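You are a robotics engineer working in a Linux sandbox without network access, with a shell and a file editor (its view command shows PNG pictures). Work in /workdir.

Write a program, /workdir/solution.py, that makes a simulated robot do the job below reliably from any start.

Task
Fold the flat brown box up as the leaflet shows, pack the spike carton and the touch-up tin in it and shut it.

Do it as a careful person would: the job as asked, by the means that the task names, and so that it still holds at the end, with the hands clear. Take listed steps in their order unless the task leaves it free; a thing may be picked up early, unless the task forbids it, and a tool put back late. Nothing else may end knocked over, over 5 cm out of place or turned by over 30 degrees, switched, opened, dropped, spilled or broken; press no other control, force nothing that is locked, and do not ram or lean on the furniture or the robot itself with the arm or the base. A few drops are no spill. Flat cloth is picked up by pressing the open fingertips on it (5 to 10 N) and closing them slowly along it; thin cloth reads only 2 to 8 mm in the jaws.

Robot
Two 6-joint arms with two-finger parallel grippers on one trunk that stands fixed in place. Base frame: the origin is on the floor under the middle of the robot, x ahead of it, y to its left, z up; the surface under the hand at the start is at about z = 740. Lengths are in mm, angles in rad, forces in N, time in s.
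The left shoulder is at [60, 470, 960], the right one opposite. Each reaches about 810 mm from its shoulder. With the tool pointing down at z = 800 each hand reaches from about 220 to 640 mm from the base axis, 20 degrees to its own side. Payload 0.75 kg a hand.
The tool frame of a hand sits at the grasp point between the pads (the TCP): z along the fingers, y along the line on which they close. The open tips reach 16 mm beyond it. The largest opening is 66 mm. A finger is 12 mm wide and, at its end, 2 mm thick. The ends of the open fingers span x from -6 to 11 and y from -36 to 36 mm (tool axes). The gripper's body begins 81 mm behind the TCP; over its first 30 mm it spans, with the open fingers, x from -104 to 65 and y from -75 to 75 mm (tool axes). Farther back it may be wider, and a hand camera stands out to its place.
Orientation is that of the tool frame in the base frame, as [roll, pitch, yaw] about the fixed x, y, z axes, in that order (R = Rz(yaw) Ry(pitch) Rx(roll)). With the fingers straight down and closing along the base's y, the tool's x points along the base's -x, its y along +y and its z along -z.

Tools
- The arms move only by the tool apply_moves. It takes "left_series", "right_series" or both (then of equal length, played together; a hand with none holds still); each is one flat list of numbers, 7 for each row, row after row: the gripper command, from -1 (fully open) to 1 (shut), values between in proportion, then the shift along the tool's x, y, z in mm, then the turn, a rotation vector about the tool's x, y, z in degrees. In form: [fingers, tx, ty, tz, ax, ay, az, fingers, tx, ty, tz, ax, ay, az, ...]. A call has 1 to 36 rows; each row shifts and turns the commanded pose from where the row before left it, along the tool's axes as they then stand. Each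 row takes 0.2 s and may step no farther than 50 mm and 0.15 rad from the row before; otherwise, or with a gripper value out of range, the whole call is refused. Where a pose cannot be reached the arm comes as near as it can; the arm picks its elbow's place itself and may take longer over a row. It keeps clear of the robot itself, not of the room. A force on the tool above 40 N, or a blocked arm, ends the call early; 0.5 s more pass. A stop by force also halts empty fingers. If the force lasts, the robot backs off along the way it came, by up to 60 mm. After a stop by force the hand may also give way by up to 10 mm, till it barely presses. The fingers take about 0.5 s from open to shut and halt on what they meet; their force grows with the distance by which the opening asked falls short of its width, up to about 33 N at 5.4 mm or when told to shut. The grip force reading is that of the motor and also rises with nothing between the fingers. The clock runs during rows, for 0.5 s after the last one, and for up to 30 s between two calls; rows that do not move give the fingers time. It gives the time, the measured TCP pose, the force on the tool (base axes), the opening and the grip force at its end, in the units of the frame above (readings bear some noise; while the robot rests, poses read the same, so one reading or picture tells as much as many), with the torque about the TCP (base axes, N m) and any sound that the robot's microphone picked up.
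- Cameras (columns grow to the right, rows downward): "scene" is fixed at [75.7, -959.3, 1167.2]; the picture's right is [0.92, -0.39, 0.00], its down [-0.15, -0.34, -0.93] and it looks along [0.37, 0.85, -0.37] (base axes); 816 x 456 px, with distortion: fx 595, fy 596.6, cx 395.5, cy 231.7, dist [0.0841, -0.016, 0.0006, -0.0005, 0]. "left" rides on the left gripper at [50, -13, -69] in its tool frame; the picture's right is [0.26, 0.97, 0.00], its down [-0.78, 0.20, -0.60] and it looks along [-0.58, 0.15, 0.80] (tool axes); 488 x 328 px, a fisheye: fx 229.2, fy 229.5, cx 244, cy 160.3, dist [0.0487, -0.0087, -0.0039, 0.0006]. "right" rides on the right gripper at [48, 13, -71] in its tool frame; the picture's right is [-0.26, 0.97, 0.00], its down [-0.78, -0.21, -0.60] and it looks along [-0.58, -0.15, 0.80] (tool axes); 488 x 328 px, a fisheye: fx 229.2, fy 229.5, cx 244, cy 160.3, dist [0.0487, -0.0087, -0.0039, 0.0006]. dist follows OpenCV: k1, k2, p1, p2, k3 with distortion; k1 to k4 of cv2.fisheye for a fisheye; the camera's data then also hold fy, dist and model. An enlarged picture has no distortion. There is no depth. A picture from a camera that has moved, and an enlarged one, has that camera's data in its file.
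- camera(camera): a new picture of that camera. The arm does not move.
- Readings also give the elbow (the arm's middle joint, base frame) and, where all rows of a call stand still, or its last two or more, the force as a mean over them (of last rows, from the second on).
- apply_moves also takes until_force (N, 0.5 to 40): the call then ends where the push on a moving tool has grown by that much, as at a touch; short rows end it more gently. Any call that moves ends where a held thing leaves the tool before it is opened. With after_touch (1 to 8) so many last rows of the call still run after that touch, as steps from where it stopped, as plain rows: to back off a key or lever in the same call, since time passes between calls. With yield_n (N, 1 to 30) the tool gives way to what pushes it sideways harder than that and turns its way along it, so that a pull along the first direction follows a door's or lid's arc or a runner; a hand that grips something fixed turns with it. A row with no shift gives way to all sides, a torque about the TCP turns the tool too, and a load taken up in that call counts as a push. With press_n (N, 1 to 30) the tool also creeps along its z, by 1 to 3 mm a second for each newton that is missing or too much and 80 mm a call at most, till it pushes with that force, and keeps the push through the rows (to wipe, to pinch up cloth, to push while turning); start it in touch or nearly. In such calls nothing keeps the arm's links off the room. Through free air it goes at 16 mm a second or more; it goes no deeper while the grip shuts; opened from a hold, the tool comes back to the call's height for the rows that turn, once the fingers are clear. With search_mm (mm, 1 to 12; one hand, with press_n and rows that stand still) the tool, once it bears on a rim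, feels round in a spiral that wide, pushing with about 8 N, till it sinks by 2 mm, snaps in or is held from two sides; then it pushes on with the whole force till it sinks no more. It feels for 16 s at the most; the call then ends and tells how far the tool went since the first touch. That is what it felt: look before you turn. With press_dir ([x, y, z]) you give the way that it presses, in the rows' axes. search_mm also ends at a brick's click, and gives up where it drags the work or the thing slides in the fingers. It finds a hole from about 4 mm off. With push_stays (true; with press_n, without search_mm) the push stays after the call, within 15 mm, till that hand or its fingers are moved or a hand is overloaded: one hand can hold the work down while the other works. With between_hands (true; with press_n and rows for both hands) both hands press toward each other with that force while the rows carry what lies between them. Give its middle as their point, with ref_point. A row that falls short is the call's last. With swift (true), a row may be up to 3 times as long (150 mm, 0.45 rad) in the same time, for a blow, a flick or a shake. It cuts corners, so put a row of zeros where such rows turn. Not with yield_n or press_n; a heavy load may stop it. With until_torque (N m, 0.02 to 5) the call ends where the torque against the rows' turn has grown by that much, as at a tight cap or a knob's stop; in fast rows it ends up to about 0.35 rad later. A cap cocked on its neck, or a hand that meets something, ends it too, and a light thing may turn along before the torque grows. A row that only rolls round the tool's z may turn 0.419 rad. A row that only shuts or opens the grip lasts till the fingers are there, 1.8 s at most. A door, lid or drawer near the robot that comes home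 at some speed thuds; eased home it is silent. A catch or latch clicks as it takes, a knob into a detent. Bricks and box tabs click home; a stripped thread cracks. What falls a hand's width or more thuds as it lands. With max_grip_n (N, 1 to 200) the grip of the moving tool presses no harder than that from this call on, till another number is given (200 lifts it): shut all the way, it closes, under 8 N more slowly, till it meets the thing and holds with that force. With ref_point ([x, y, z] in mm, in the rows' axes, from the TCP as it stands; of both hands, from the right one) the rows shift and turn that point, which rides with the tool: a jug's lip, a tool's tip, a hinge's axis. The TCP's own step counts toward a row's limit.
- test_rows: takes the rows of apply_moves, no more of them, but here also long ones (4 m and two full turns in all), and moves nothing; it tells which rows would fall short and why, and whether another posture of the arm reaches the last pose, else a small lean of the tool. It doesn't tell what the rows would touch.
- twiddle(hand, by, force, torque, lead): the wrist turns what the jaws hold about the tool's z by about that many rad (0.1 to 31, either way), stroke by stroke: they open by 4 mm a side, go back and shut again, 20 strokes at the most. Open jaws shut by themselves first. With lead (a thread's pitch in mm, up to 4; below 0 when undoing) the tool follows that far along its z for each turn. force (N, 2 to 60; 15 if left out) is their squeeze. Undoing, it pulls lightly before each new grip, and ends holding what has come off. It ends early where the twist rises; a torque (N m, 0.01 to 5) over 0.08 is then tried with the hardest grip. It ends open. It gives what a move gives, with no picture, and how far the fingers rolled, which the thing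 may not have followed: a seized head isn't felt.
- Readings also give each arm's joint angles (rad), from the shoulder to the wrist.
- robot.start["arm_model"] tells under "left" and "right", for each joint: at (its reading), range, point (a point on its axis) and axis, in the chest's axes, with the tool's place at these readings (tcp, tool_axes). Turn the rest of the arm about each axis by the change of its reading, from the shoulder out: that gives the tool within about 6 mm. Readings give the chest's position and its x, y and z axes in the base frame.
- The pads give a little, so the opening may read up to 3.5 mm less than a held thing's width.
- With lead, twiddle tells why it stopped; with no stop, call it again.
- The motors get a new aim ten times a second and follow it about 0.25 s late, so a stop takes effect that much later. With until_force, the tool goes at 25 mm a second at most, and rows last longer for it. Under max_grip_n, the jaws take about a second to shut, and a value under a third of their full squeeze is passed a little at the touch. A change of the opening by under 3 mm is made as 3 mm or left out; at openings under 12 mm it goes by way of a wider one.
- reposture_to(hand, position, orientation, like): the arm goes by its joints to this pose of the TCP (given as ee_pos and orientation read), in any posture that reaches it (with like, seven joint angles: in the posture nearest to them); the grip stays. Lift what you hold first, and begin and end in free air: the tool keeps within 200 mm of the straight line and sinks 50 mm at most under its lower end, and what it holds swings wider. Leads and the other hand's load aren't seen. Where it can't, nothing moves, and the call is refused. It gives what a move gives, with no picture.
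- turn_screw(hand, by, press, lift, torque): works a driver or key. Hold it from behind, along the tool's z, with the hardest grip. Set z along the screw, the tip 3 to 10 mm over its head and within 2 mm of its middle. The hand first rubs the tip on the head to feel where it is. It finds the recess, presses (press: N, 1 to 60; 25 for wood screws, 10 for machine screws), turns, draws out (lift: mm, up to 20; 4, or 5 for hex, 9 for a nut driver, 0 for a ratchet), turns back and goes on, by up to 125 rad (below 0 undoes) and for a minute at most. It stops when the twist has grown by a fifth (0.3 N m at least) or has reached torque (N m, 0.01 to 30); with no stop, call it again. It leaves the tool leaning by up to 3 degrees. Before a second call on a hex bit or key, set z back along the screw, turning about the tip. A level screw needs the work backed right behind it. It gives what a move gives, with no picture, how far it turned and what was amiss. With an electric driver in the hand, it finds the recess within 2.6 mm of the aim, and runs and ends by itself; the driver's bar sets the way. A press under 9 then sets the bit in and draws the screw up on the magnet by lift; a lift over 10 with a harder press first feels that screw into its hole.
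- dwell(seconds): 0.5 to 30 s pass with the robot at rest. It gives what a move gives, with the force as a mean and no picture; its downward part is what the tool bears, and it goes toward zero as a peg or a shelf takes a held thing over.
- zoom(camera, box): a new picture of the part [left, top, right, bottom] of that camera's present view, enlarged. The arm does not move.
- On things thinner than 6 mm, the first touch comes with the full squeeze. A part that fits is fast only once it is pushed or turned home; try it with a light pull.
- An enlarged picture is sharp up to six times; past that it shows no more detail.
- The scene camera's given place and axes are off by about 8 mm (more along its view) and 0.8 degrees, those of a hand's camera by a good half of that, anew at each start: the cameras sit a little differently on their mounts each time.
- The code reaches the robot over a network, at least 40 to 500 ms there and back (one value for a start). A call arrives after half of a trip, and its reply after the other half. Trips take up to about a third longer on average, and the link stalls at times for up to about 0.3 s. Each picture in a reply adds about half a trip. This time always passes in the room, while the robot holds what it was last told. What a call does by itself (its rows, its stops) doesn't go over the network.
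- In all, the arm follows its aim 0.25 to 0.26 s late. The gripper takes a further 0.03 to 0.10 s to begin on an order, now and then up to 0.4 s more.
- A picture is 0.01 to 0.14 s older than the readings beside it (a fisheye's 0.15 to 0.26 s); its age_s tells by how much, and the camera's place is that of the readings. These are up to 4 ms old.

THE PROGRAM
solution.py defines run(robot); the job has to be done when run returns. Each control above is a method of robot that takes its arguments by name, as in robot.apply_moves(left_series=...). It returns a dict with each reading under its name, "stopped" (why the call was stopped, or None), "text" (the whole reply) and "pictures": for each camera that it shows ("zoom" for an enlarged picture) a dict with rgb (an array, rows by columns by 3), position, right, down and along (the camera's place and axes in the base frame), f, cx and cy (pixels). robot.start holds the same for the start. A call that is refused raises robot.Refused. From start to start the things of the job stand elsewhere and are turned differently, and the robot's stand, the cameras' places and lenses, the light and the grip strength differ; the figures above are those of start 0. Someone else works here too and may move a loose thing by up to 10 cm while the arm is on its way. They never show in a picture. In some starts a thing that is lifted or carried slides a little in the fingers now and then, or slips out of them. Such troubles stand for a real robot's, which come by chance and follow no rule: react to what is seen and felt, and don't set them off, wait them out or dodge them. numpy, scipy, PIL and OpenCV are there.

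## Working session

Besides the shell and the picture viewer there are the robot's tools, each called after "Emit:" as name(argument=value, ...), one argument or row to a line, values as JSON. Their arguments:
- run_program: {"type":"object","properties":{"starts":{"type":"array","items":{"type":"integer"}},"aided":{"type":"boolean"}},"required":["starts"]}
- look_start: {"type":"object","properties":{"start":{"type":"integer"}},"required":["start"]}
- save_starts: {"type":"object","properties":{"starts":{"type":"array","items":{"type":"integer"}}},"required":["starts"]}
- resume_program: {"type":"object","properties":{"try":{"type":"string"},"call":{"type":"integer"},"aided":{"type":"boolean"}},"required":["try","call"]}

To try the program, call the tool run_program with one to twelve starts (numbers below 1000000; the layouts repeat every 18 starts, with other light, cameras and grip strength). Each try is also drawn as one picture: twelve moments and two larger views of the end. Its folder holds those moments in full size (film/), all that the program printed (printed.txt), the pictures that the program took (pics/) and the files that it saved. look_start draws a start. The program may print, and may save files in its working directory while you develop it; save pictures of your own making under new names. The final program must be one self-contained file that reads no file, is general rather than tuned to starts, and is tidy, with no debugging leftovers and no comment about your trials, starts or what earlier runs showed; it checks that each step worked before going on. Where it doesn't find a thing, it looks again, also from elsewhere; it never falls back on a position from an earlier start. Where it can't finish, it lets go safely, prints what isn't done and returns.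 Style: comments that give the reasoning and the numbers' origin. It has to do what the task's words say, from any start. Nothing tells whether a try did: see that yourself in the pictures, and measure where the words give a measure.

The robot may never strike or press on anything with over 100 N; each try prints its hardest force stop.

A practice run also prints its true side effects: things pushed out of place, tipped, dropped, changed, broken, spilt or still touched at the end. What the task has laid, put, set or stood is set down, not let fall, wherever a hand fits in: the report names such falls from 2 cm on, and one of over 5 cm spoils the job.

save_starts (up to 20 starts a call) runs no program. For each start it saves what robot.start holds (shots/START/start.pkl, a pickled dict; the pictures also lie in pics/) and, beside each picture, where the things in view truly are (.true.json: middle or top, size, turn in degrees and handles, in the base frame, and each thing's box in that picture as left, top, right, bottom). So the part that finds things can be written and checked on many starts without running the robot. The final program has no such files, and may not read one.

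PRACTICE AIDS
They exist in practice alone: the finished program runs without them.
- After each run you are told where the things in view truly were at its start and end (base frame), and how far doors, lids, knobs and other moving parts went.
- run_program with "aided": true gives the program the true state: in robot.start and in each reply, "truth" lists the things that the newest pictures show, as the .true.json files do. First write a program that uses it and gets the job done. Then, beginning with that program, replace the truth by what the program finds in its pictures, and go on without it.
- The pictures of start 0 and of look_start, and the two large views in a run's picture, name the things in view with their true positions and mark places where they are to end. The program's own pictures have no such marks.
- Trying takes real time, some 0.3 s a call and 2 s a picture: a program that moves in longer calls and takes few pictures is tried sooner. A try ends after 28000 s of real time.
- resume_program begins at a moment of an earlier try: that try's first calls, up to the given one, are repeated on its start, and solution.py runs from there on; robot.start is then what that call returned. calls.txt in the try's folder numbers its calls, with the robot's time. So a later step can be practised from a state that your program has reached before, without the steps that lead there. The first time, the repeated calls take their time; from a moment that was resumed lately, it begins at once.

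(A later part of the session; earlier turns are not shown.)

```bash
cd /workdir; cat src/d_blank.py src/e_vision.py src/f_plan.py
```

```text
# ---------------------------------------------------------------- the box
# Box frame: origin under the middle of the floor, y toward the lid, z up. The outlines are those of
# the flat blank, measured in rectified pictures; the card is 3 mm thick and bends about its middle.

CARD = 3.0
HALF_W, HALF_D, WALL = 86.5, 81.5, 53.0         # floor's half width and half depth, walls' height
LID_AT, FLAP_AT, WING_AT = 134.6, 287.5, 82.0   # creases of lid, flap and wings
EAR_AT = 78.3


def mirrored(outline):
    return [(-x, y) for x, y in outline][::-1]


def whole(half):
    return half + mirrored(half)


def make_panels():
    """name: (parent, point on the crease, direction away from the crease, outline)"""
    panels = {
        'floor': (None, (0, HALF_D), (0, -1), whole([(HALF_W, -HALF_D), (HALF_W, HALF_D)])),
        'front': ('floor', (0, -HALF_D), (0, -1), whole([(HALF_W, -134.6), (HALF_W, -HALF_D)])),
        'top': ('front', (0, -134.6), (0, -1), whole([(81.5, -141.5), (81.5, -134.6)])),
        'inner': ('top', (0, -141.5), (0, -1), whole([(79.5, -191), (81.5, -141.5)])),
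        'back': (None, (0, HALF_D), (0, 1), whole([(HALF_W, HALF_D), (HALF_W, LID_AT)])),
        'lid': ('back', (0, LID_AT), (0, 1), whole([(82.5, LID_AT), (82.5, FLAP_AT)])),
        'flap': ('lid', (0, FLAP_AT), (0, 1), whole([(78, FLAP_AT), (66, 333.5)]))}
    side = [(HALF_W, -EAR_AT), (139.5, -EAR_AT), (139.5, EAR_AT), (HALF_W, EAR_AT)]
    ear = [(89, EAR_AT), (137, EAR_AT), (137, 118), (127, 136.5), (89, 136.5)]
    wing = [(WING_AT, 141), (92, 142), (104, 151), (114, 163), (128.5, 190), (128.5, 264), (WING_AT, 281)]
    for sign, tag, flip in ((1, '+', list), (-1, '-', mirrored)):
        panels['side' + tag] = ('floor', (sign * HALF_W, 0), (sign, 0), flip(side))
        panels['front ear' + tag] = ('side' + tag, (sign * 113, -EAR_AT), (0, -1), flip([(x, -y) for x, y in ear]))
        panels['back ear' + tag] = ('side' + tag, (sign * 113, EAR_AT), (0, 1), flip(ear))
        panels['wing' + tag] = ('lid', (sign * WING_AT, 227), (sign, 0), flip(wing))
    return panels


PANELS = make_panels()


def placed(angles):
    """Where each panel's flat coordinates lie in the box frame at these fold angles.

    The floor and the back wall share a crease that lies on the bench; their angles count from the bench."""
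    out = {None: np.eye(4)}
    for name, (parent, crease, away, _) in PANELS.items():
        out[name] = out[parent]
        if angles.get(name):
            out[name] = out[parent] @ about(np.array([*crease, CARD / 2]), rot([away[1], -away[0], 0], angles[name]))
    return out


def rim(outline, step):
    """Points along an outline, each with the outline's direction there."""
    corners = np.array(outline, float)
    points, ways = [], []
    for a, b in zip(corners, np.roll(corners, -1, 0)):
        n = int(np.linalg.norm(b - a) / step) + 1
        points += [a + (b - a) * (i + 0.5) / n for i in range(n)]
        ways += [unit(b - a)] * n
    return np.pad(points, ((0, 0), (0, 1))), np.pad(ways, ((0, 0), (0, 1)))


def spread(outline, step):
    """Points all over a panel, in the middle of the card."""
    corners = np.array(outline, np.float32)
    (x0, y0), (x1, y1) = corners.min(0), corners.max(0)
    inner = [(x, y) for x in np.arange(x0 + step, x1 - step / 2, step) for y in np.arange(y0 + step, y1 - step / 2, step)
             if cv2.pointPolygonTest(corners, (x, y), False) > 0]
    flat = np.vstack([corners, rim(outline, step)[0][:, :2], np.reshape(inner, (-1, 2))])
    return np.c_[flat, np.full(len(flat), CARD / 2)]


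SPREAD = {name: spread(panel[3], 12) for name, panel in PANELS.items()}
RIM, RIM_WAY = np.concatenate([rim(panel[3], 6) for panel in PANELS.values()], 1)
RIM_PANEL = np.concatenate([[k] * len(rim(panel[3], 6)[0]) for k, panel in enumerate(PANELS.values())])
RINGS = [np.pad(np.vstack([np.linspace(a, b, int(np.hypot(*np.subtract(a, b)) / 15) + 2)[:-1]
                           for a, b in zip(panel[3], panel[3][1:] + panel[3][:1])]), ((0, 0), (0, 1)))
         for panel in PANELS.values()]


def posed(B, angles):
    """The poses of all panels in the base frame, as an array."""
    where = placed(angles)
    return B @ np.array([where[name] for name in PANELS])


def lying(where, panels, flat):
    """Where these flat points of these panels lie."""
    return np.einsum('nij,nj->ni', where[panels, :3, :3], flat) + where[panels, :3, 3]


def card(angles, skip=(), above=6):
    """Points of the card that stand higher than `above` over the bench."""
    where = placed(angles)
    points = np.vstack([xf(where[name], SPREAD[name]) for name in PANELS if name not in skip])
    return points[points[:, 2] > above]

# ---------------------------------------------------------------- seeing

CARD_TINT = 0.45                # log(red / blue) of the card, over that of the bench
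CORNERS = np.array([[9.7, -33, 15.3], [9.7, 33, 15.3]])     # corners of the open fingertips nearest the camera


def pick(image, uv):
    """Image values at pixel positions of any shape; 0 outside."""
    flat = np.ascontiguousarray(uv, np.float32).reshape(-1, 2)
    rows = np.pad(flat, ((0, 512 - len(flat) % 512), (0, 0))).reshape(-1, 512, 2)
    values = cv2.remap(image, rows, None, cv2.INTER_LINEAR)
    return values.reshape(-1, *image.shape[2:])[:len(flat)].reshape(*uv.shape[:-1], *image.shape[2:])


class View:
    """One picture. `given` is where its camera is said to be, T where it is believed to be."""

    def __init__(self, name, picture, tool, bench=None):
        self.name, self.lens, self.tool = name, picture, tool
        self.T = self.given = pose(np.column_stack([picture[k] for k in ('right', 'down', 'along')]), picture['position'])
        rgb = cv2.GaussianBlur(picture['rgb'].astype(np.float32), (0, 0), 0.7) + 2
        self.size = rgb.shape[:2]
        tint, light = np.log(rgb[..., 0] / rgb[..., 2]), np.log(rgb.mean(2))
        self.bench = self.bench_colour(tint, light) if bench is None else bench
        self.tint, self.light = (tint - self.bench[0]) / CARD_TINT, light - self.bench[1]
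        # The robot is nearly black and hides what is behind it; thin dark lines are the card's cut edges.
        dark = cv2.morphologyEx((self.light < -0.85).astype(np.uint8), cv2.MORPH_OPEN, np.ones((5, 5), np.uint8))
        self.known = 1 - cv2.dilate(dark, np.ones((5, 5), np.uint8)).astype(np.float32)
        self.card = np.clip(self.tint, 0, 1)
        self.vote = (2 * self.card - 1) * self.known

    def bench_colour(self, tint, light):
        """The bench is the least red of the large, bright areas in front of the robot."""
        grid = np.stack(np.meshgrid(np.arange(220, 640, 8), np.arange(-380, 200, 8), [TABLE]), -1).reshape(-1, 3)
        uv = self.project(grid)
        uv = uv[((uv > 2) & (uv < np.array(self.size[::-1]) - 3)).all(1)]
        tints, lights = pick(tint, uv), pick(light, uv)
        bright = lights > np.percentile(lights, 80) - 0.6
        grey = bright & (np.abs(tints - np.percentile(tints[bright], 15)) < 0.1)
        return np.median(tints[grey]), np.median(lights[grey])

    def project(self, points, T=None):
        x, y, z = np.moveaxis(xf(inv(self.T if T is None else T), points), -1, 0)
        lens, k = self.lens, self.lens.get('dist')
        if lens.get('model') == 'fisheye':
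            r = np.hypot(x, y) + 1e-9
            t = np.minimum(np.arctan2(r, z), 1.6)
            t2 = t * t
            scale = t * (1 + t2 * (k[0] + t2 * (k[1] + t2 * (k[2] + t2 * k[3])))) / r
            x, y = x * scale, y * scale
        else:
            x, y = x / np.maximum(z, 1), y / np.maximum(z, 1)
            if k is not None:
                r2 = np.minimum(x * x + y * y, 1.5)
                scale = 1 + r2 * (k[0] + r2 * (k[1] + r2 * k[4]))
                x, y = (x * scale + 2 * k[2] * x * y + k[3] * (r2 + 2 * x * x),
                        y * scale + k[2] * (r2 + 2 * y * y) + 2 * k[3] * x * y)
        return np.stack([lens['cx'] + lens['f'] * x, lens['cy'] + lens.get('fy', lens['f']) * y], -1)

    def cover(self, where):
        """The pixels that the card would cover."""
        mask = np.zeros(self.size, np.uint8)
        for T, points in zip(where, RINGS):
            low, high = (np.clip(16 * self.project(xf(T, points + z * UP)), -1e5, 1e5) for z in (0, CARD))
            for ring in (low, (low + high) / 2, high):
                cv2.fillPoly(mask, [ring.astype(np.int32)], 1, shift=4)
        return mask.astype(np.float32)

    def outline(self, where):
        """The card's silhouette: panels, flat points, pixels, outward normals and pixels per mm."""
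        a, b, c = (self.project(lying(where, RIM_PANEL, RIM + step)) for step in (0, CARD * UP, RIM_WAY))
        scale = np.linalg.norm(c - a, axis=1, keepdims=True) + 1e-9
        normal = (c - a)[:, ::-1] * [1, -1] / scale
        mask, found = self.cover(where), []
        for n in (normal, -normal):
            outer = (dot(b - a, n) > 0)[:, None]
            uv = np.where(outer, b, a)
            free = pick(mask, uv[:, None] + n[:, None] * np.array([2.0, 4.0, 6.0])[:, None]).max(1) < 0.3
            found.append(np.c_[RIM_PANEL, RIM + outer * CARD * UP, uv, n, scale][free & (pick(mask, uv - n) > 0.5)])
        found = np.vstack(found)
        return found[:, 0].astype(int), found[:, 1:4], found[:, 4:6], found[:, 6:8], found[:, 8]

    def edges(self, uv, normal, reach):
        """Along each normal: how far off the step from card to bench lies, if there is one, and if it could show."""
        steps = np.arange(-reach - 4, reach + 5)
        line = uv[:, None] + normal[:, None] * steps[:, None]
        values, known = pick(self.card, line), pick(self.known, line)
        n = 2 * reach + 3
        drop = sum(values[:, 3 - i:3 - i + n] - values[:, 3 + i:3 + i + n] for i in (1, 2, 3)) / 3
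        clear = np.min([known[:, i:i + n] for i in range(7)], 0) > 0.5
        rank = np.where(clear, drop * (1 - 0.4 * (steps[3:-3] / reach) ** 2), 0)[:, 1:-1]
        rows, best = np.arange(len(uv)), rank.argmax(1) + 1
        before, peak, after = (drop[rows, best + i] for i in (-1, 0, 1))
        fine = np.clip(0.5 * (before - after) / np.minimum(before - 2 * peak + after, -1e-3), -1, 1)
        return steps[3:-3][best] + fine, clear[rows, best] & (peak > 0.35), clear[:, reach + 1]


    def fingertips(self, others):
        """The top corners of the open fingers, which stay dark wedges whatever passes behind them."""
        light = np.max([view.light for view in [self] + others], 0)
        corners = []
        for guess, way in zip(self.project(xf(self.tool, CORNERS)), ((0.5, -0.87), (-0.35, -0.94))):
            u, v = (guess - (45, 40)).astype(int)
            patch = cv2.resize(np.exp(light[v:v + 85, u:u + 90]), None, fx=4, fy=4)
            dark, bright = np.percentile(patch, [4, 60])
            _, labels, stats, _ = cv2.connectedComponentsWithStats((patch < 0.6 * dark + 0.4 * bright).astype(np.uint8))
            pixels = np.argwhere(labels == 1 + stats[1:, cv2.CC_STAT_AREA].argmax())[:, ::-1]
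            out = pixels @ way
            corners.append((pixels[out > out.max() - 1].mean(0) + 0.5) / 4 - 0.5 + (u, v))
        return np.array(corners)

# ---------------------------------------------------------------- choosing poses
# A margin is roughly the mm left to the nearest limit of an arm or to the nearest thing in its way.

AMPLE = 35.0                    # more margin than this is no better
# The hand as balls (x, y, z, radius; tool frame), from the given spans and from pictures of the other hand.
FINGER_BALLS = np.array([(2, 2, 12, 5), (2, 4, 2, 7), (1, 8, -12, 10), (7, 13, -32, 12), (-7, 13, -32, 12),
                         (14, 15, -55, 14), (-14, 15, -55, 14), (16, 18, -75, 16), (-16, 18, -75, 16)], float)
BODY_BALLS = np.array([(x, y, -97, 18) for x in (-12, 12) for y in (-58, -30, 0, 30, 58)]
                      + [(56, 0, -74, 24), (40, 0, -100, 22), (-80, 0, -112, 30), (-50, 0, -115, 28),
                         (0, 0, -130, 44), (0, 0, -165, 42), (0, 0, -200, 44)], float)
TIPS, FINGERS = 4, 18           # how many of the first balls are the fingertips, and the fingers
ALL_LEANS = [(0, 0)] + [(tilt, azimuth) for tilt in (12, 24, 36, 44) for azimuth in range(0, 360, 30)]


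def body(hand, T, opening):
    """Balls around the hand and the forearm (base frame), for one pose or an array of them."""
    finger = FINGER_BALLS + [0, opening / 2, 0, 0]
    balls = np.vstack([np.stack([finger, finger * [1, -1, 1, 1]], 1).reshape(-1, 4), BODY_BALLS])
    centres = balls[:, :3] @ np.swapaxes(T[..., :3, :3], -1, -2) + T[..., None, :3, 3]
    azimuth, up, bend = np.radians(joints(hand, T)[:3])
    forearm = centres[..., -1:, :] - np.array([[50], [100], [150], [200]]) * bearing(azimuth, up - bend)[..., None, :]
    centres = np.concatenate([centres, forearm], -2)
    return np.concatenate([centres, np.broadcast_to(np.r_[balls[:, 3], [36] * 4][:, None], (*centres.shape[:-1], 1))], -1)


def gap(balls, others):
    """Least distance of each set of balls from other balls, or from points."""
    if not len(others):
        return np.full(balls.shape[:-2], 99.0)
    d = cdist(balls[..., :3].reshape(-1, 3), others[:, :3]) - (others[:, 3] if others.shape[1] > 3 else 0)
    return (d.min(1).reshape(balls.shape[:-1]) - balls[..., 3]).min(-1)


def room(balls):
    """Clearance from the bench (but for the fingers), the robot's base plate and the leaflet, which leans back."""
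    x, _, z, r = np.moveaxis(balls, -1, 0)
    plate = np.hypot(np.maximum(x - 177, 0), np.maximum(z - 835, 0)) - r
    return np.minimum((z - r - TABLE)[..., FINGERS:].min(-1), np.minimum(plate, 690 + 0.3 * (z - TABLE) - x - r).min(-1))


def margin(hand, keys, points=(), skip=0):
    """The margin over some (pose, opening) in the base frame, and the balls that they take up."""
    poses = np.array([T for T, _ in keys])
    least = min(ease(hand, poses).min(), AMPLE)
    if least < -15 or np.abs(np.diff(joints(hand, poses)[5])).max(initial=0) > 150:
        return -99.0, None
    balls = np.array([body(hand, T, opening) for T, opening in keys])
    return min(least, room(balls).min(), gap(balls[:, skip:], np.asarray(points)).min()), balls.reshape(-1, 4)


def poker(hand, tips, points, others=None, floor=-15.0, leans=ALL_LEANS, skip=0):
    """The best fixed orientation for a shut hand whose tip has to visit these places (base frame).

    For each place there are the points of card and the other hand's balls to keep clear of."""
    tips = np.array(tips, float)
    rolls = np.arange(-150, 181, 30)
    plain = np.array([frame(lean(cs(azimuth), tilt), cross(UP, tips[0] - SHOULDER[hand])) for tilt, azimuth in leans])
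    R = (plain[:, None] @ np.array([rot(UP, roll) for roll in rolls])).reshape(-1, 3, 3)
    cost = (np.array(leans)[:, :1] / 12 + abs(rolls) / 90).ravel()
    T = np.tile(np.eye(4), (len(R), len(tips), 1, 1))
    T[..., :3, :3], T[..., :3, 3] = R[:, None], tips - TIP * R[:, None, :, 2]
    bound = np.minimum(ease(hand, T).min(1), AMPLE) - cost
    best, order = (floor, None), np.argsort(-bound)
    for some in np.split(order, range(24, len(order), 24)):
        if bound[some[0]] <= best[0]:
            break
        balls = body(hand, T[some], SHUT)
        score = np.minimum(bound[some], room(balls).min(1) - cost[some])
        for k in range(len(tips)):
            if others is not None and score.max() > best[0]:
                score = np.minimum(score, gap(balls[:, k], others[k]) - 10 - cost[some])
            if score.max() > best[0]:
                score = np.minimum(score, gap(balls[:, k, skip:], points[k]) + 12 - cost[some])
        if score.max() > best[0]:
            best = score.max(), R[some[score.argmax()]]
    return best


def pair(B, options, spots, points, things, force=None):
    """Picks the working hand, its option, and the pose in which the other hand holds the card down.

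    options: (cost, key poses with openings, the option), in the box frame B like the holder's spots, the
    points of standing card and the force. Returns the margin and (hand, option, holder's pose)."""
    ranked, points = [], np.vstack([xf(B, points), things])
    for cost, keys, option in options:
        keys = [(B @ T, opening) for T, opening in keys]
        for hand in HANDS:
            m, balls = margin(hand, keys, things)
            if m > -15 and force is not None:
                # The robot calls an arm blocked once it trails its command by about 75 mm.
                m = min(m, 72 - give(hand, keys[0][0], B[:3, :3] @ force))
            ranked.append((m - cost, hand, balls, option))
    best = -15.0, None
    for m, hand, balls, option in sorted(ranked, key=lambda entry: -entry[0])[:8]:
        for cost, spot in spots(option):
            if m > best[0]:
                k, R = poker(OTHER[hand], [xf(B, spot)], [points], [balls], best[0] + cost)
                if R is not None:
                    best = min(m, k - cost), (hand, option, inv(B) @ pose(R, xf(B, spot) - TIP * R[:, 2]))
    return best


class Across:
    """Poses of an open hand whose outer finger works across a panel's crease.

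    along: place along the crease; side: the hand's sideways lean; flip: which way round it is."""

    def __init__(self, name, along, side, flip):
        _, crease, away, outline = PANELS[name]
        self.out, self.side, self.flip, self.level = np.array([*away, 0.0]), side, flip, 0.0
        self.aside = cross(self.out, UP)
        self.origin = np.array([*crease, 0]) + along * self.aside
        self.depth = max((np.array(outline) - crease) @ away)
        # A sideways lean lifts one corner of the fingertip; skewed like this, the low corner meets the edge.
        self.across = self.out + (name != 'front') * np.sign(side) * cs(11)[1] * self.aside

    def __call__(self, out, z, tilt=12, opening=OPEN):
        tip = self.origin + out * self.out + (z + self.level) * UP
        return finger_pose(tip, rot(self.out, self.side) @ lean(-self.out, tilt), self.across, self.flip, opening), opening

    def arc(self, angle, radius, lead=0.0, tilt=12, opening=OPEN):
        return self(radius * cs(angle)[0], radius * cs(angle)[1] + lead, tilt, opening)

    def behind(self, distance, aside=0.0):
        """A spot on the card on the other side of the crease."""
        return self.origin - distance * self.out + aside * self.aside + CARD * UP


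def plan_fold(B, angles, things, name):
    options = []
    for along in (-20, 0, 20) if name.startswith('wing') else (-36, 0, 36):
        for side in (-24, -12, 0, 12, 24):
            for flip in (1, -1):
                at = Across(name, along, side, flip)
                r = at.depth
                keys = [at(r + 10, 0), at(0.6 * r, 0.8 * r), at(-10, 0.8 * r, 22, 45), at(-0.6 * r, 0.4 * r, 30, 25)]
                options.append((abs(side) / 5, keys, at))
    # Farther than 100 mm from the crease, the holder lets the card between them bow up.
    spots = lambda at: [(0, at.behind(80)), (1, at.behind(100)), (3, at.behind(95, 15)), (3, at.behind(95, -15))]
    points = np.vstack([card({**angles, name: angle}) for angle in (90, 135)])
    return pair(B, options, spots, points, things, 15 * at.out)


def plan_ear(B, angles, things, name):
    sx, sy = (1 if name.endswith('+') else -1), (1 if name.startswith('back') else -1)

    def grip(angle, inward, flip):
        """The jaws around the ear, 34 mm from its crease and 24 mm up, with the ear at this angle."""
        c, s = cs(angle)
        middle = [sx * (HALF_W - inward - 34 * s), sy * (EAR_AT + 34 * c), 24]
        c, s = cs(max(angle, -6))
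        return tip_pose(middle, -UP, [flip * sx * c, flip * sy * s, 0])

    options = [(0, [(grip(angle, 0, flip), 20) for angle in (-27, 30, 65, 100, 141)], partial(grip, flip=flip)) for flip in (1, -1)]
    spots = [(0, (-sx * 25, -sy * 40, CARD)), (1, (0, -sy * 55, CARD)), (2, (-sx * 25, -sy * 60, CARD))]
    return pair(B, options, lambda _: spots, card(angles, skip=[name]), things)


def plan_front(B, angles, things):
    keys = [(121, 0, 22, 66), (81, 50, 22, 66), (124, 6, 30, 66), (33, 52, 24, 60), (-30, 57, 20, 45),
            (85, 105, 40, 50), (90, 37, 40, 50), (7, 37, 40, 50), (2, 10, 0, 30)]
    ways = [(abs(side) / 4 + abs(along) / 4, Across('front', along, side, flip))
            for along in (-10, 0, 10) for side in (-20, -10, 0, 10, 20) for flip in (1, -1)]
    spots = lambda at: [(0, at.behind(100)), (1, at.behind(100, 30)), (1, at.behind(100, -30))]
    return pair(B, [(cost, [at(*key) for key in keys], at) for cost, at in ways], spots, card({**angles, 'front': 90}), things)


def alone(B, options, points, things, hands=HANDS, skip=TIPS):
    """Picks hand and option, as `pair` does, for work that takes one hand."""
    best, points = (-15.0, None), np.vstack([xf(B, points), things])
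    for cost, keys, option in options:
        for hand in hands:
            m = margin(hand, [(B @ T, opening) for T, opening in keys], points, skip)[0] - cost
            if m > best[0]:
                best = m, (hand, option)
    return best


def from_front(y, z, tilt, swing, flip):
    """A shut hand in the box's middle plane that leans in from the front, swung aside by `swing`."""
    return tip_pose([0, y, z], rot([0, 1, 0], swing) @ lean([0, 1], tilt), [0, flip, 0])


def plan_lock(B, angles, things):
    ways = [(abs(swing) / 2, partial(from_front, tilt=42, swing=swing, flip=flip)) for swing in (0, -10, 10) for flip in (1, -1)]
    return alone(B, [(cost, [(at(-60, 75), SHUT), (at(-60, 45), SHUT)], at) for cost, at in ways], np.zeros((0, 3)), things)


def on_front(tray, out=0.0):
    """A spot on the outside of the front wall, high enough to tip the tray by."""
    return xf(placed({'floor': tray})['floor'], [0, -83 - out, 36])


def plan_tip(B, angles, things):
    hand = 'left' if B[1, 1] < 0 else 'right'
    trays, spot = (0, 45, 90), xf(B, [0, 116, CARD])
    points = [np.vstack([xf(B, card({**angles, 'floor': tray})), things]) for tray in trays]
    toward = place_of(B)[2] + 90
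    leans = lambda azimuth, tilts: [(tilt, azimuth + turn) for tilt in tilts for turn in (-30, -15, 0, 15, 30)]
    tips = [xf(B, on_front(tray)) for tray in trays]
    m, R = poker(hand, tips, points, leans=leans(toward, (38,)), skip=2 * TIPS)
    if R is None:
        return m, None
    balls = np.vstack([body(hand, pose(R, tip - TIP * R[:, 2]), SHUT) for tip in tips])
    k, holder = poker(OTHER[hand], [spot], [np.vstack(points)], [balls], leans=leans(toward + 180, (24, 36, 44)))
    return min(m, k), None if holder is None else (hand, B[:3, :3].T @ R, inv(B) @ pose(holder, spot - TIP * holder[:, 2]))


def plan_lower(B, angles, things, change):
    options = []
    for sx, flip, tilt in product((1, -1), (1, -1), (0, 18)):
        grip = tip_pose([sx * 85, -30, 35], lean([0, 1], tilt), [flip, 0, 0])
        poses = placed(angles)['floor'] @ grip, grip, change @ grip
        options.append((0, [(T, 40) for T in poses], grip))
    return alone(B, options, np.zeros((0, 3)), things)


def on_lid(back, lid, radius):
    """A spot on the outside of the lid, this far from its crease."""
    return xf(placed({'back': back, 'lid': lid})['lid'], [0, LID_AT + radius, -1])


def fork(spot, aside, flip):
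    """An open hand behind the box: one fingertip on the lid, the other lower, where the back wall will be."""
    return finger_pose(spot + [aside, 0, 0], lean([0, -1], 38), [0, -1, 0], flip)


def plan_shut(B, angles, things):
    hand, nothing = 'left' if B[1, 1] < 0 else 'right', np.zeros((0, 3))
    spots = [on_lid(angles['back'], 0, 135) + [0, 30, -20], on_lid(74, 9, 120), on_lid(90, 16, 65), on_lid(90, 90, 50)]
    forks = [(abs(aside) / 10, partial(fork, aside=aside, flip=flip)) for aside in (0, -25, 25) for flip in (1, -1)]
    m, rear = alone(B, [(cost, [(at(spot), OPEN) for spot in spots], at) for cost, at in forks], nothing, things, [OTHER[hand]])
    keys = [(-86, 42, 45), (-125, 50, 45), (-110, 64, 20), (-66, 54, 20), (-45, 110, 20)]
    bars = [partial(from_front, swing=0, flip=flip) for flip in (1, -1)]
    k, front = alone(B, [(0, [(at(*key), SHUT) for key in keys], at) for at in bars], nothing, things, [hand])
    return min(m, k), rear and front and (*rear, front[1])
```

```bash
cd /workdir; cat src/g_sight.py src/h_items.py src/i_plan2.py
```

```text
# ---------------------------------------------------------------- keeping track of box and cameras

BOX = np.arange(3)
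OWN = {'scene': np.arange(3, 9), 'left': np.arange(9, 21), 'right': np.arange(21, 33)}
# Spreads in mm and degrees. The mounts' are the given ones; of the joints, the two rolls have the most play.
SCENE_DOUBT, MOUNT_DOUBT = [6, 6, 12, 0.6, 0.6, 0.6], [3, 3, 6.5, 0.35, 0.35, 0.35]
JOINT_DOUBT, JOINT_DRIFT = [1, 1, 1, 3.5, 1.5, 3.5], [0.12, 0.15, 0.2, 0.35, 0.3, 0.35]


class Sight:
    """A Kalman filter over the box's place (x, y, yaw), the cameras' mounts and the joints' offsets.

    Every picture of the box tells where that hand truly is, for the card's outline is known."""

    def __init__(self, robot, arms):
        self.robot, self.arms, self.bench = robot, arms, {}
        self.x = np.zeros(33)
        self.P = np.diag(np.r_[np.ones(3), SCENE_DOUBT, np.tile(MOUNT_DOUBT + JOINT_DOUBT, 2)] ** 2)

    def camera(self, view, x):
        own = x[OWN[view.name]]
        T = view.given @ pose(turned(own[3:6]), own[:3])
        return T if view.name == 'scene' else bent(view.name, view.tool, own[6:]) @ inv(view.tool) @ T

    def view(self, name):
        tool = self.arms.read(name) if name in HANDS else None
        view = View(name, self.robot.camera(camera=name)['pictures'][name], tool, self.bench.get(name))
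        self.bench.setdefault(name, view.bench)
        view.T = self.camera(view, self.x)
        return view

    def expect(self, place, mm, deg):
        """The box may have moved: it is about there now."""
        self.x[BOX], self.P[BOX], self.P[:, BOX] = place, 0, 0
        self.P[BOX, BOX] = mm ** 2, mm ** 2, deg ** 2

    def loosen(self, mm, deg):
        """The box may have been pushed by this much."""
        self.P[BOX, BOX] += mm ** 2, mm ** 2, deg ** 2

    def suppose(self, B):
        """The box has been taken there."""
        self.x[BOX], self.arms.frame = place_of(B), on_table(*place_of(B))

    def mount(self, views):
        """Finds a hand camera's place on its mount from where the fingertips show."""
        view, own = views[0], OWN[views[0].name][:6]
        seen, corners = view.fingertips(views[1:]).ravel(), xf(view.tool, CORNERS)
        shown = lambda m: view.project(corners, view.given @ pose(turned(m[3:]), m[:3])).ravel()
        m, stiff = np.zeros(6), np.diag(1 / np.array(MOUNT_DOUBT) ** 2)
        for _ in range(4):
            J = np.array([shown(m + 0.01 * e) - shown(m) for e in np.eye(6)]) / 0.01
            m += np.linalg.solve(J @ J.T + stiff, J @ (seen - shown(m)) - stiff @ m)
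        if np.abs(seen - shown(m)).max() < 2.5:
            self.x[own], self.P[np.ix_(own, own)] = m, np.linalg.inv(J @ J.T + stiff)

    def fit(self, views, angles, doubts, reaches=(20, 12, 8, 5, 4)):
        """Robust least squares on the distances from the model's outline to the card's edge in the pictures.

        doubts: the spreads of those fold angles that are fitted too. Returns the new state, its covariance,
        the angles, and for each view the share of the outline that was found and how many points could show."""
        P, names = self.P.copy(), list(doubts)
        for name in {view.name for view in views} - {'scene'}:
            P[OWN[name][6:], OWN[name][6:]] += np.square(JOINT_DRIFT)
        stiff = block_diag(np.linalg.inv(P), np.diag([doubts[name] ** -2.0 for name in names]))
        prior = np.r_[self.x, [angles[name] for name in names]]
        panels = lambda z: posed(on_table(*z[BOX]), {**angles, **dict(zip(names, z[33:]))})
        z, steps = prior.copy(), 0.01 * np.eye(len(prior))
        for reach in reaches:
            where, rows, quality = panels(z), [], []
            shapes = {k: panels(z + steps[k]) for k in np.r_[BOX, 33:len(z)]}
            for view in views:
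                view.T = self.camera(view, z)
                panel, flat, uv, normal, scale = view.outline(where)
                off, found, could = view.edges(uv, normal, reach)
                quality.append(((found & could & (np.abs(off) < 1.5 + 1.5 * scale)).sum() / max(could.sum(), 1), could.sum()))
                panel, flat, uv, normal = panel[found], flat[found], uv[found], normal[found]
                J, points = np.zeros((len(z), len(uv))), lying(where, panel, flat)
                for k, shape in shapes.items():
                    J[k] = dot(view.project(lying(shape, panel, flat)) - uv, normal) / 0.01
                for k in OWN[view.name]:
                    J[k] = dot(view.project(points, self.camera(view, z + steps[k])) - uv, normal) / 0.01
                # An edge is good to about a pixel and a millimetre; neighbours share their errors, hence the factor.
                rows.append((J, off[found], 1.5 * (0.7 + scale[found]) * max(1, reach / 6)))
            J, off, sigma = (np.concatenate(part, -1) for part in zip(*rows))
            change = np.zeros(len(z))
            for _ in range(4):
                weight = 1 / (sigma ** 2 * (1 + ((off - change @ J) / (0.25 * reach)) ** 2))
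                H = stiff + (J * weight) @ J.T
                change = np.linalg.solve(H, stiff @ (prior - z) + J @ (weight * off))
            z = z + change
        return z[:33], np.linalg.inv(H)[:33, :33], {**angles, **dict(zip(names, z[33:]))}, quality

    def accept(self, x, P, views):
        self.x, self.P = x, P
        self.arms.frame, self.arms.offset = on_table(*x[BOX]), {h: x[OWN[h][6:]] for h in HANDS}
        for view in views:
            view.T = self.camera(view, x)


def search_box(views, angles, xs, ys, yaws):
    """The place on this grid at which the card shows inside the model's outline and none around it."""
    points = card(angles, above=-9)
    around = np.stack(np.meshgrid(np.arange(-180, 181, 22), np.arange(-235, 380, 22), [0]), -1).reshape(-1, 3)
    distance = cdist(around[:, :2], points[:, :2]).min(1)
    inside, around = points[::9], around[(distance > 14) & (distance < 42)]
    points = np.vstack([inside, around])
    weight = np.r_[np.full(len(inside), 1 / len(inside)), np.full(len(around), -1 / len(around))]
    shifts = np.stack(np.meshgrid(xs, ys, [0]), -1).reshape(-1, 1, 3)
    scores = np.array([sum(pick(view.vote, view.project(shifts + xf(on_table(0, 0, yaw), points))) @ weight for view in views)
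                       for yaw in yaws])
    i, j = np.unravel_index(scores.argmax(), scores.shape)
    return np.array([*shifts[j, 0, :2], yaws[i]])


def agreement(quality):
    """The share of the outline that was found, over all views."""
    share, count = np.transpose(quality)
    return share @ count / max(count.sum(), 1)

# ---------------------------------------------------------------- the bench and the things on it

# Where the hands look from at first. Fingertip (left hand; the right one mirrors it), way and angle of
# the lean, and the line on which the jaws close.
SURVEY = [(np.array([400, 330, 230]), np.array([0, 1]), 16, np.array([1, 0, 0])),
          (np.array([370, 150, 260]), np.array([-1, 0]), 12, np.array([0, 1, 0])),
          (np.array([350, 120, 170]), np.array([0, -1]), 20, np.array([0, 1, 0]))]
# An item's frame lies under its middle; the jaws close along its y. Sizes as measured in pictures.
CARTON, TIN = 'spike carton', 'touch-up tin'
ITEM_WIDTH, ITEM_HEIGHT = {CARTON: 50.0, TIN: 54.0}, 20.5
ITEM_POINTS = {CARTON: spread(whole([(47.5, -25), (47.5, 25)]), 12) + 18 * UP,
               TIN: spread([27 * np.array(cs(a)) for a in range(0, 360, 30)], 14) + 18 * UP}
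BENCH_X, BENCH_Y = np.arange(180, 760, 5.0), np.arange(-560, 480, 5.0)


def from_above(views, xs, ys, height, layers):
    """Some layers of the views, laid on a level plane and averaged, and how well each cell was seen."""
    grid = np.stack(np.meshgrid(xs, ys, [TABLE + height], indexing='ij'), -1)[:, :, 0]
    total, weight = 0, 1e-9
    for view in views:
        uv, ray = view.project(grid), grid - view.T[:3, 3]
        # Near, steep views count most: they are sharp, and tall things hide little in them.
        w = pick(view.known, uv) * (ray[..., 2] / dot(ray, ray) * 300) ** 4 * (ray @ view.T[:3, 2] > 0)
        total, weight = total + pick(np.dstack(layers(view)), uv).reshape(*w.shape, -1) * w[..., None], weight + w
    return total / weight[..., None], weight


def item_marks(name, x, y):
    """The tests for an item at these points of its frame: (layer, where it is high, where it is low)."""
    if name == TIN:
        r = np.hypot(x, y)
        return [(0, r < 21, (r > 22) & (r < 30))]
    top, near = (abs(x) < 47.5) & (abs(y) < 25), (abs(x) < 56) & (abs(y) < 33)
    stripe = top & (y > 9)
    return [(0, stripe, near & ~stripe & (y > 0)), (1, top & ~stripe, near & ~top | stripe)]


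def find_item(views, name, xs, ys, yaws):
    """The best place for an item on this grid, and how well it fits. The tin's lid is blue; the
    carton is white with a blue stripe along one side."""
    step = xs[1] - xs[0]
    pad = step * np.arange(1, int(66 / step))
    wide = [np.r_[v[0] - pad[::-1], v, v[-1] + pad] for v in (xs, ys)]
    layers = lambda view: [np.clip(-view.tint / 0.6 - 0.3, 0, 1), np.clip(view.light / 0.4, -0.5, 1)]
    picture = from_above(views, *wide, ITEM_HEIGHT, layers)[0].astype(np.float32)
    u, v = np.meshgrid(*[np.r_[-pad[::-1], 0, pad]] * 2, indexing='ij')
    best = -1.0, None
    for yaw in yaws if name == CARTON else [0]:
        c, s = cs(yaw)
        scores = [cv2.matchTemplate(np.ascontiguousarray(picture[..., layer]), np.float32(high / high.sum() - low / low.sum()), cv2.TM_CCORR)
                  for layer, high, low in item_marks(name, c * u + s * v, c * v - s * u)]
        score = np.prod(np.maximum(scores, 0), 0) ** (1 / len(scores))
        i, j = np.unravel_index(score.argmax(), score.shape)
        best = max(best, (score[i, j], (xs[i], ys[j], yaw)), key=lambda entry: entry[0])
    return best


def locate_item(views, name, near=None, within=0):
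    """The pose of an item, looked for near a place or all over the bench; None if it does not show."""
    xs, ys = (np.arange(200, 700, 4.0), np.arange(-420, 440, 4.0)) if near is None else (v + np.arange(-within, within + 1, 4.0) for v in near[:2])
    x, y, yaw = find_item(views, name, xs, ys, range(0, 360, 10))[1]
    fine = np.arange(-6, 6.1, 1.0)
    score, place = find_item(views, name, x + fine, y + fine, yaw + 1.5 * fine)
    return on_table(*place) if score > 0.35 else None


def bare(view):
    """The pixels that look like bench, grey and even, and those far enough from the robot's outline to tell."""
    contrast = cv2.morphologyEx(cv2.GaussianBlur(view.light, (0, 0), 1.0), cv2.MORPH_GRADIENT, np.ones((5, 5), np.uint8))
    tells = cv2.erode(view.known, np.ones((9, 9), np.uint8))
    return [tells * ((abs(view.tint) < 0.35) & (view.light > -0.5) & (contrast < 0.13)), tells]


def bench_map(views, covered):
    """For each cell its distance from the rim of the free bench, and points of the fixtures at that rim.

    covered: points of the box and the items, under which the bench is free too."""
    share, weight = from_above(views, BENCH_X, BENCH_Y, 0, bare)
    free, weight = np.uint8(share[..., 0] > 0.5 * share[..., 1]), weight * share[..., 1]
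    for x, y, z in covered:
        cv2.circle(free, (round((y - BENCH_Y[0]) / 5), round((x - BENCH_X[0]) / 5)), 4 if z < TABLE + 6 else 6, 1, -1)
    _, labels, stats, _ = cv2.connectedComponentsWithStats(cv2.morphologyEx(free, cv2.MORPH_OPEN, np.ones((7, 7), np.uint8)))
    free = binary_fill_holes(labels == 1 + stats[1:, cv2.CC_STAT_AREA].argmax())
    # Beyond the bench's left end is air. The leaflet and the rack stand at the back; neither is tall at its foot.
    end = BENCH_Y[free[(BENCH_X > 300) & (BENCH_X < 550)].mean(0) > 0.5].max()
    x, y = np.meshgrid(BENCH_X, BENCH_Y, indexing='ij')
    depth = 5 * distance_transform_edt(~free) * ((x > 450) & (y < end - 30) & (weight > 1e-2))
    fixtures = [np.c_[x[ring], y[ring], np.full(ring.sum(), TABLE + z)][::3]
                for z, inside in ((30, 10), (95, 35)) for ring in [(depth >= inside) & (depth < inside + 5)]]
    return np.float32(5 * distance_transform_edt(np.pad(free, 1))[1:-1, 1:-1]), np.vstack(fixtures)

# ---------------------------------------------------------------- moving the box and the items

# Where the box's floor should lie for each kind of work (x, y, yaw), found by searching the margins
# above. The first two hold whichever way the lid points; the others are mirrored if it points left.
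STATIONS = {'near side': (415, -50, 14), 'far side': (357, -105, 4), 'ears': (372, 2, 0), 'lid': (398, 120, 0), 'shut': (400, 15, 0)}
SIDES_UP = {'side+': 90, 'side-': 90}
TRAY = {**SIDES_UP, **dict.fromkeys(('front', 'top', 'inner', 'front ear+', 'front ear-', 'back ear+', 'back ear-'), 90)}
SHAPES = {'near side': {}, 'far side': {}, 'ears': SIDES_UP, 'lid': TRAY, 'shut': TRAY}
MIDDLE = pose(np.eye(3), [0, 70, 0])


def station(name, B):
    x, y, yaw = STATIONS[name]
    if B[1, 1] < 0:
        return on_table(x, y, 180 + yaw)
    return on_table(x, y, yaw) if 'side' in name else on_table(x, -y, -yaw)


def gliding(A, B, share):
    """The box on its way from A to B, turning about the middle of the blank."""
    return between(A @ MIDDLE, B @ MIDDLE, share) @ inv(MIDDLE)


def plan_slide(B, angles, things, to):
    """For each hand a spot on the flat-lying card to press on, and the hand's orientation (base frame).

    Two hands steer the blank; one can only drag it, which is the last resort."""
    ys = [170, 230] + ([140, 270] if angles['floor'] > 10 else [-30, 20, 110] + [-110] * (angles['front'] < 5))
    pairs = [(u, v) for u in ys for v in ys if (125 if angles['floor'] > 10 else 190) < v - u < 290]
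    hands = HANDS if B[1, 1] < 0 else HANDS[::-1]
    places = [gliding(B, to, share) for share in (0, 0.5, 1)]
    points = [np.vstack([xf(P, card(angles)), things]) for P in places]
    best = -15.0, None
    for choice in [dict(zip(hands, each)) for each in pairs] + [{h: y} for h in HANDS for y in ys]:
        m, balls, found = AMPLE if len(choice) == 2 else -2, None, {}
        for hand, y in choice.items():
            tips = [xf(P, [0, y, CARD]) for P in places]
            k, R = poker(hand, tips, points, balls, best[0]) if m > best[0] else (m, None)
            if R is None:
                break
            m, balls, found[hand] = min(m, k), [body(hand, pose(R, tip - TIP * R[:, 2]), SHUT) for tip in tips], (y, R)
        else:
            best = max(best, (m, found), key=lambda entry: entry[0])
    return best


def plan_carry(name, start, targets, points):
    """Hand, grip (the tool in the item's frame) and the item's poses on the way to one of the targets.

    The item stays level, and as low as the things under its way allow, in case it slips."""
    grips, costs = [], []
    for tilt, side, flip in product((0, -12, 12, -22, 22, -32, 32), (0, -7, 7) if name == CARTON else (0,), (1, -1)):
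        z = rot([1, 0, 0], side) @ lean([1, 0], tilt)
        grips.append(tip_pose([7 * z[0], 0, 5 + abs(side) / 2], z, [0, flip, 0]))
        costs.append(abs(tilt) / 8 + 1.5 * abs(side))
    ways, efforts, share = [], [], np.r_[0, np.linspace(0, 1, 11), 1]
    for target, bow in product(targets, (0, -0.2, 0.2, -0.4, 0.4)):
        line = target[:3, 3] - start[:3, 3]
        path = start[:3, 3] + np.outer(share, line) + np.outer(bow * np.sin(np.pi * share), cross(UP, line))
        under = cdist(path[:, :2], points[:, :2]) < (68 if name == CARTON else 52)
        height = np.where(under, points[:, 2], TABLE + CARD).max(1) + 11
        path[1:-1, 2] = np.max([height[:-2], height[1:-1], height[2:]], 0)
        yaws = [(place_of(start)[2], place_of(target)[2])] if name == CARTON else product(range(0, 180, 30), range(0, 360, 30))
        for first, last in yaws:
            for turn in (last - first) % 360, (last - first) % 360 - 360:
                if abs(turn) <= (250 if name == CARTON else 120):
                    c, s = cs(first + share * turn)
                    way = np.tile(np.eye(4), (len(share), 1, 1))
                    way[:, 0, 0], way[:, 0, 1], way[:, 1, 0], way[:, 1, 1], way[:, :3, 3] = c, -s, s, c, path
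                    ways.append(way)
                    efforts.append(abs(turn) / 60 + 3 * abs(bow) + (path[:, 2].mean() - TABLE) / 15)
    best, tools = (-15.0, None), np.array(ways)[:, None] @ np.array(grips)[:, None]
    cost = np.add.outer(efforts, costs)
    for hand in HANDS:
        bound = np.minimum(ease(hand, tools).min(-1), 25) - cost
        for k in np.argsort(-bound, None)[:150]:
            i, j = np.unravel_index(k, bound.shape)
            if bound[i, j] > best[0] and np.abs(np.diff(joints(hand, tools[i, j])[5])).max() < 150:
                balls = body(hand, tools[i, j], OPEN)
                m = min(bound[i, j], min(room(balls).min(), gap(balls, points).min() + 15) - cost[i, j])
                best = max(best, (m, (hand, grips[j], ways[i])), key=lambda entry: entry[0])
    return best


def berths(B, name, carton):
    """Where an item may go in the box; the tin takes the side that the carton has left."""
    if name == CARTON:
        return [B @ pose(rot(UP, yaw), [x, 12, CARD]) for x in (-26, 26) for yaw in (-90, 90)]
    return [B @ pose(np.eye(3), [-35 * np.sign((inv(B) @ carton)[0, 3]), 12, CARD])]


def plan_pack(B, angles, things, name, start, carton):
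    things = things[cdist(things[:, :2], xf(start, ITEM_POINTS[name])[:, :2]).min(1) > 1]
    return plan_carry(name, start, berths(B, name, carton), np.vstack([xf(B, card(angles)), things]))


def distance_map(points):
    """For each cell of the bench its distance from the nearest of these points."""
    cells = np.stack(np.meshgrid(BENCH_X, BENCH_Y, indexing='ij'), -1)
    return np.float32(KDTree(points[:, :2]).query(cells)[0])


def parking_places(name, start, slack):
    """Poses at which the item lies where `slack` is largest and that a hand reaches, the best first."""
    cells = np.stack(np.meshgrid(BENCH_X, BENCH_Y, indexing='ij'), -1)
    far = np.linalg.norm(cells - SHOULDER['left' if start[1, 3] > -60 else 'right'][:2], axis=-1)
    cost = np.maximum(far - 570, 0) / 8 + np.linalg.norm(cells - start[:2, 3], axis=-1) / 80
    u, v = np.meshgrid(*[np.arange(-55, 56, 5)] * 2, indexing='ij')
    found = []
    for yaw in range(0, 180, 30) if name == CARTON else [0]:
        c, s = cs(yaw)
        shape = (abs(c * u + s * v) <= 48) & (abs(c * v - s * u) <= 26) if name == CARTON else np.hypot(u, v) <= 28
        score = np.minimum(cv2.erode(slack, np.uint8(shape)), 10) - cost
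        for _ in range(2 if name == CARTON else 4):
            best = np.unravel_index(score.argmax(), score.shape)
            found.append((score[best], on_table(*cells[best], yaw)))
            score[np.linalg.norm(cells - cells[best], axis=-1) < 40] = -999
    return sorted(found, key=lambda entry: -entry[0])
```

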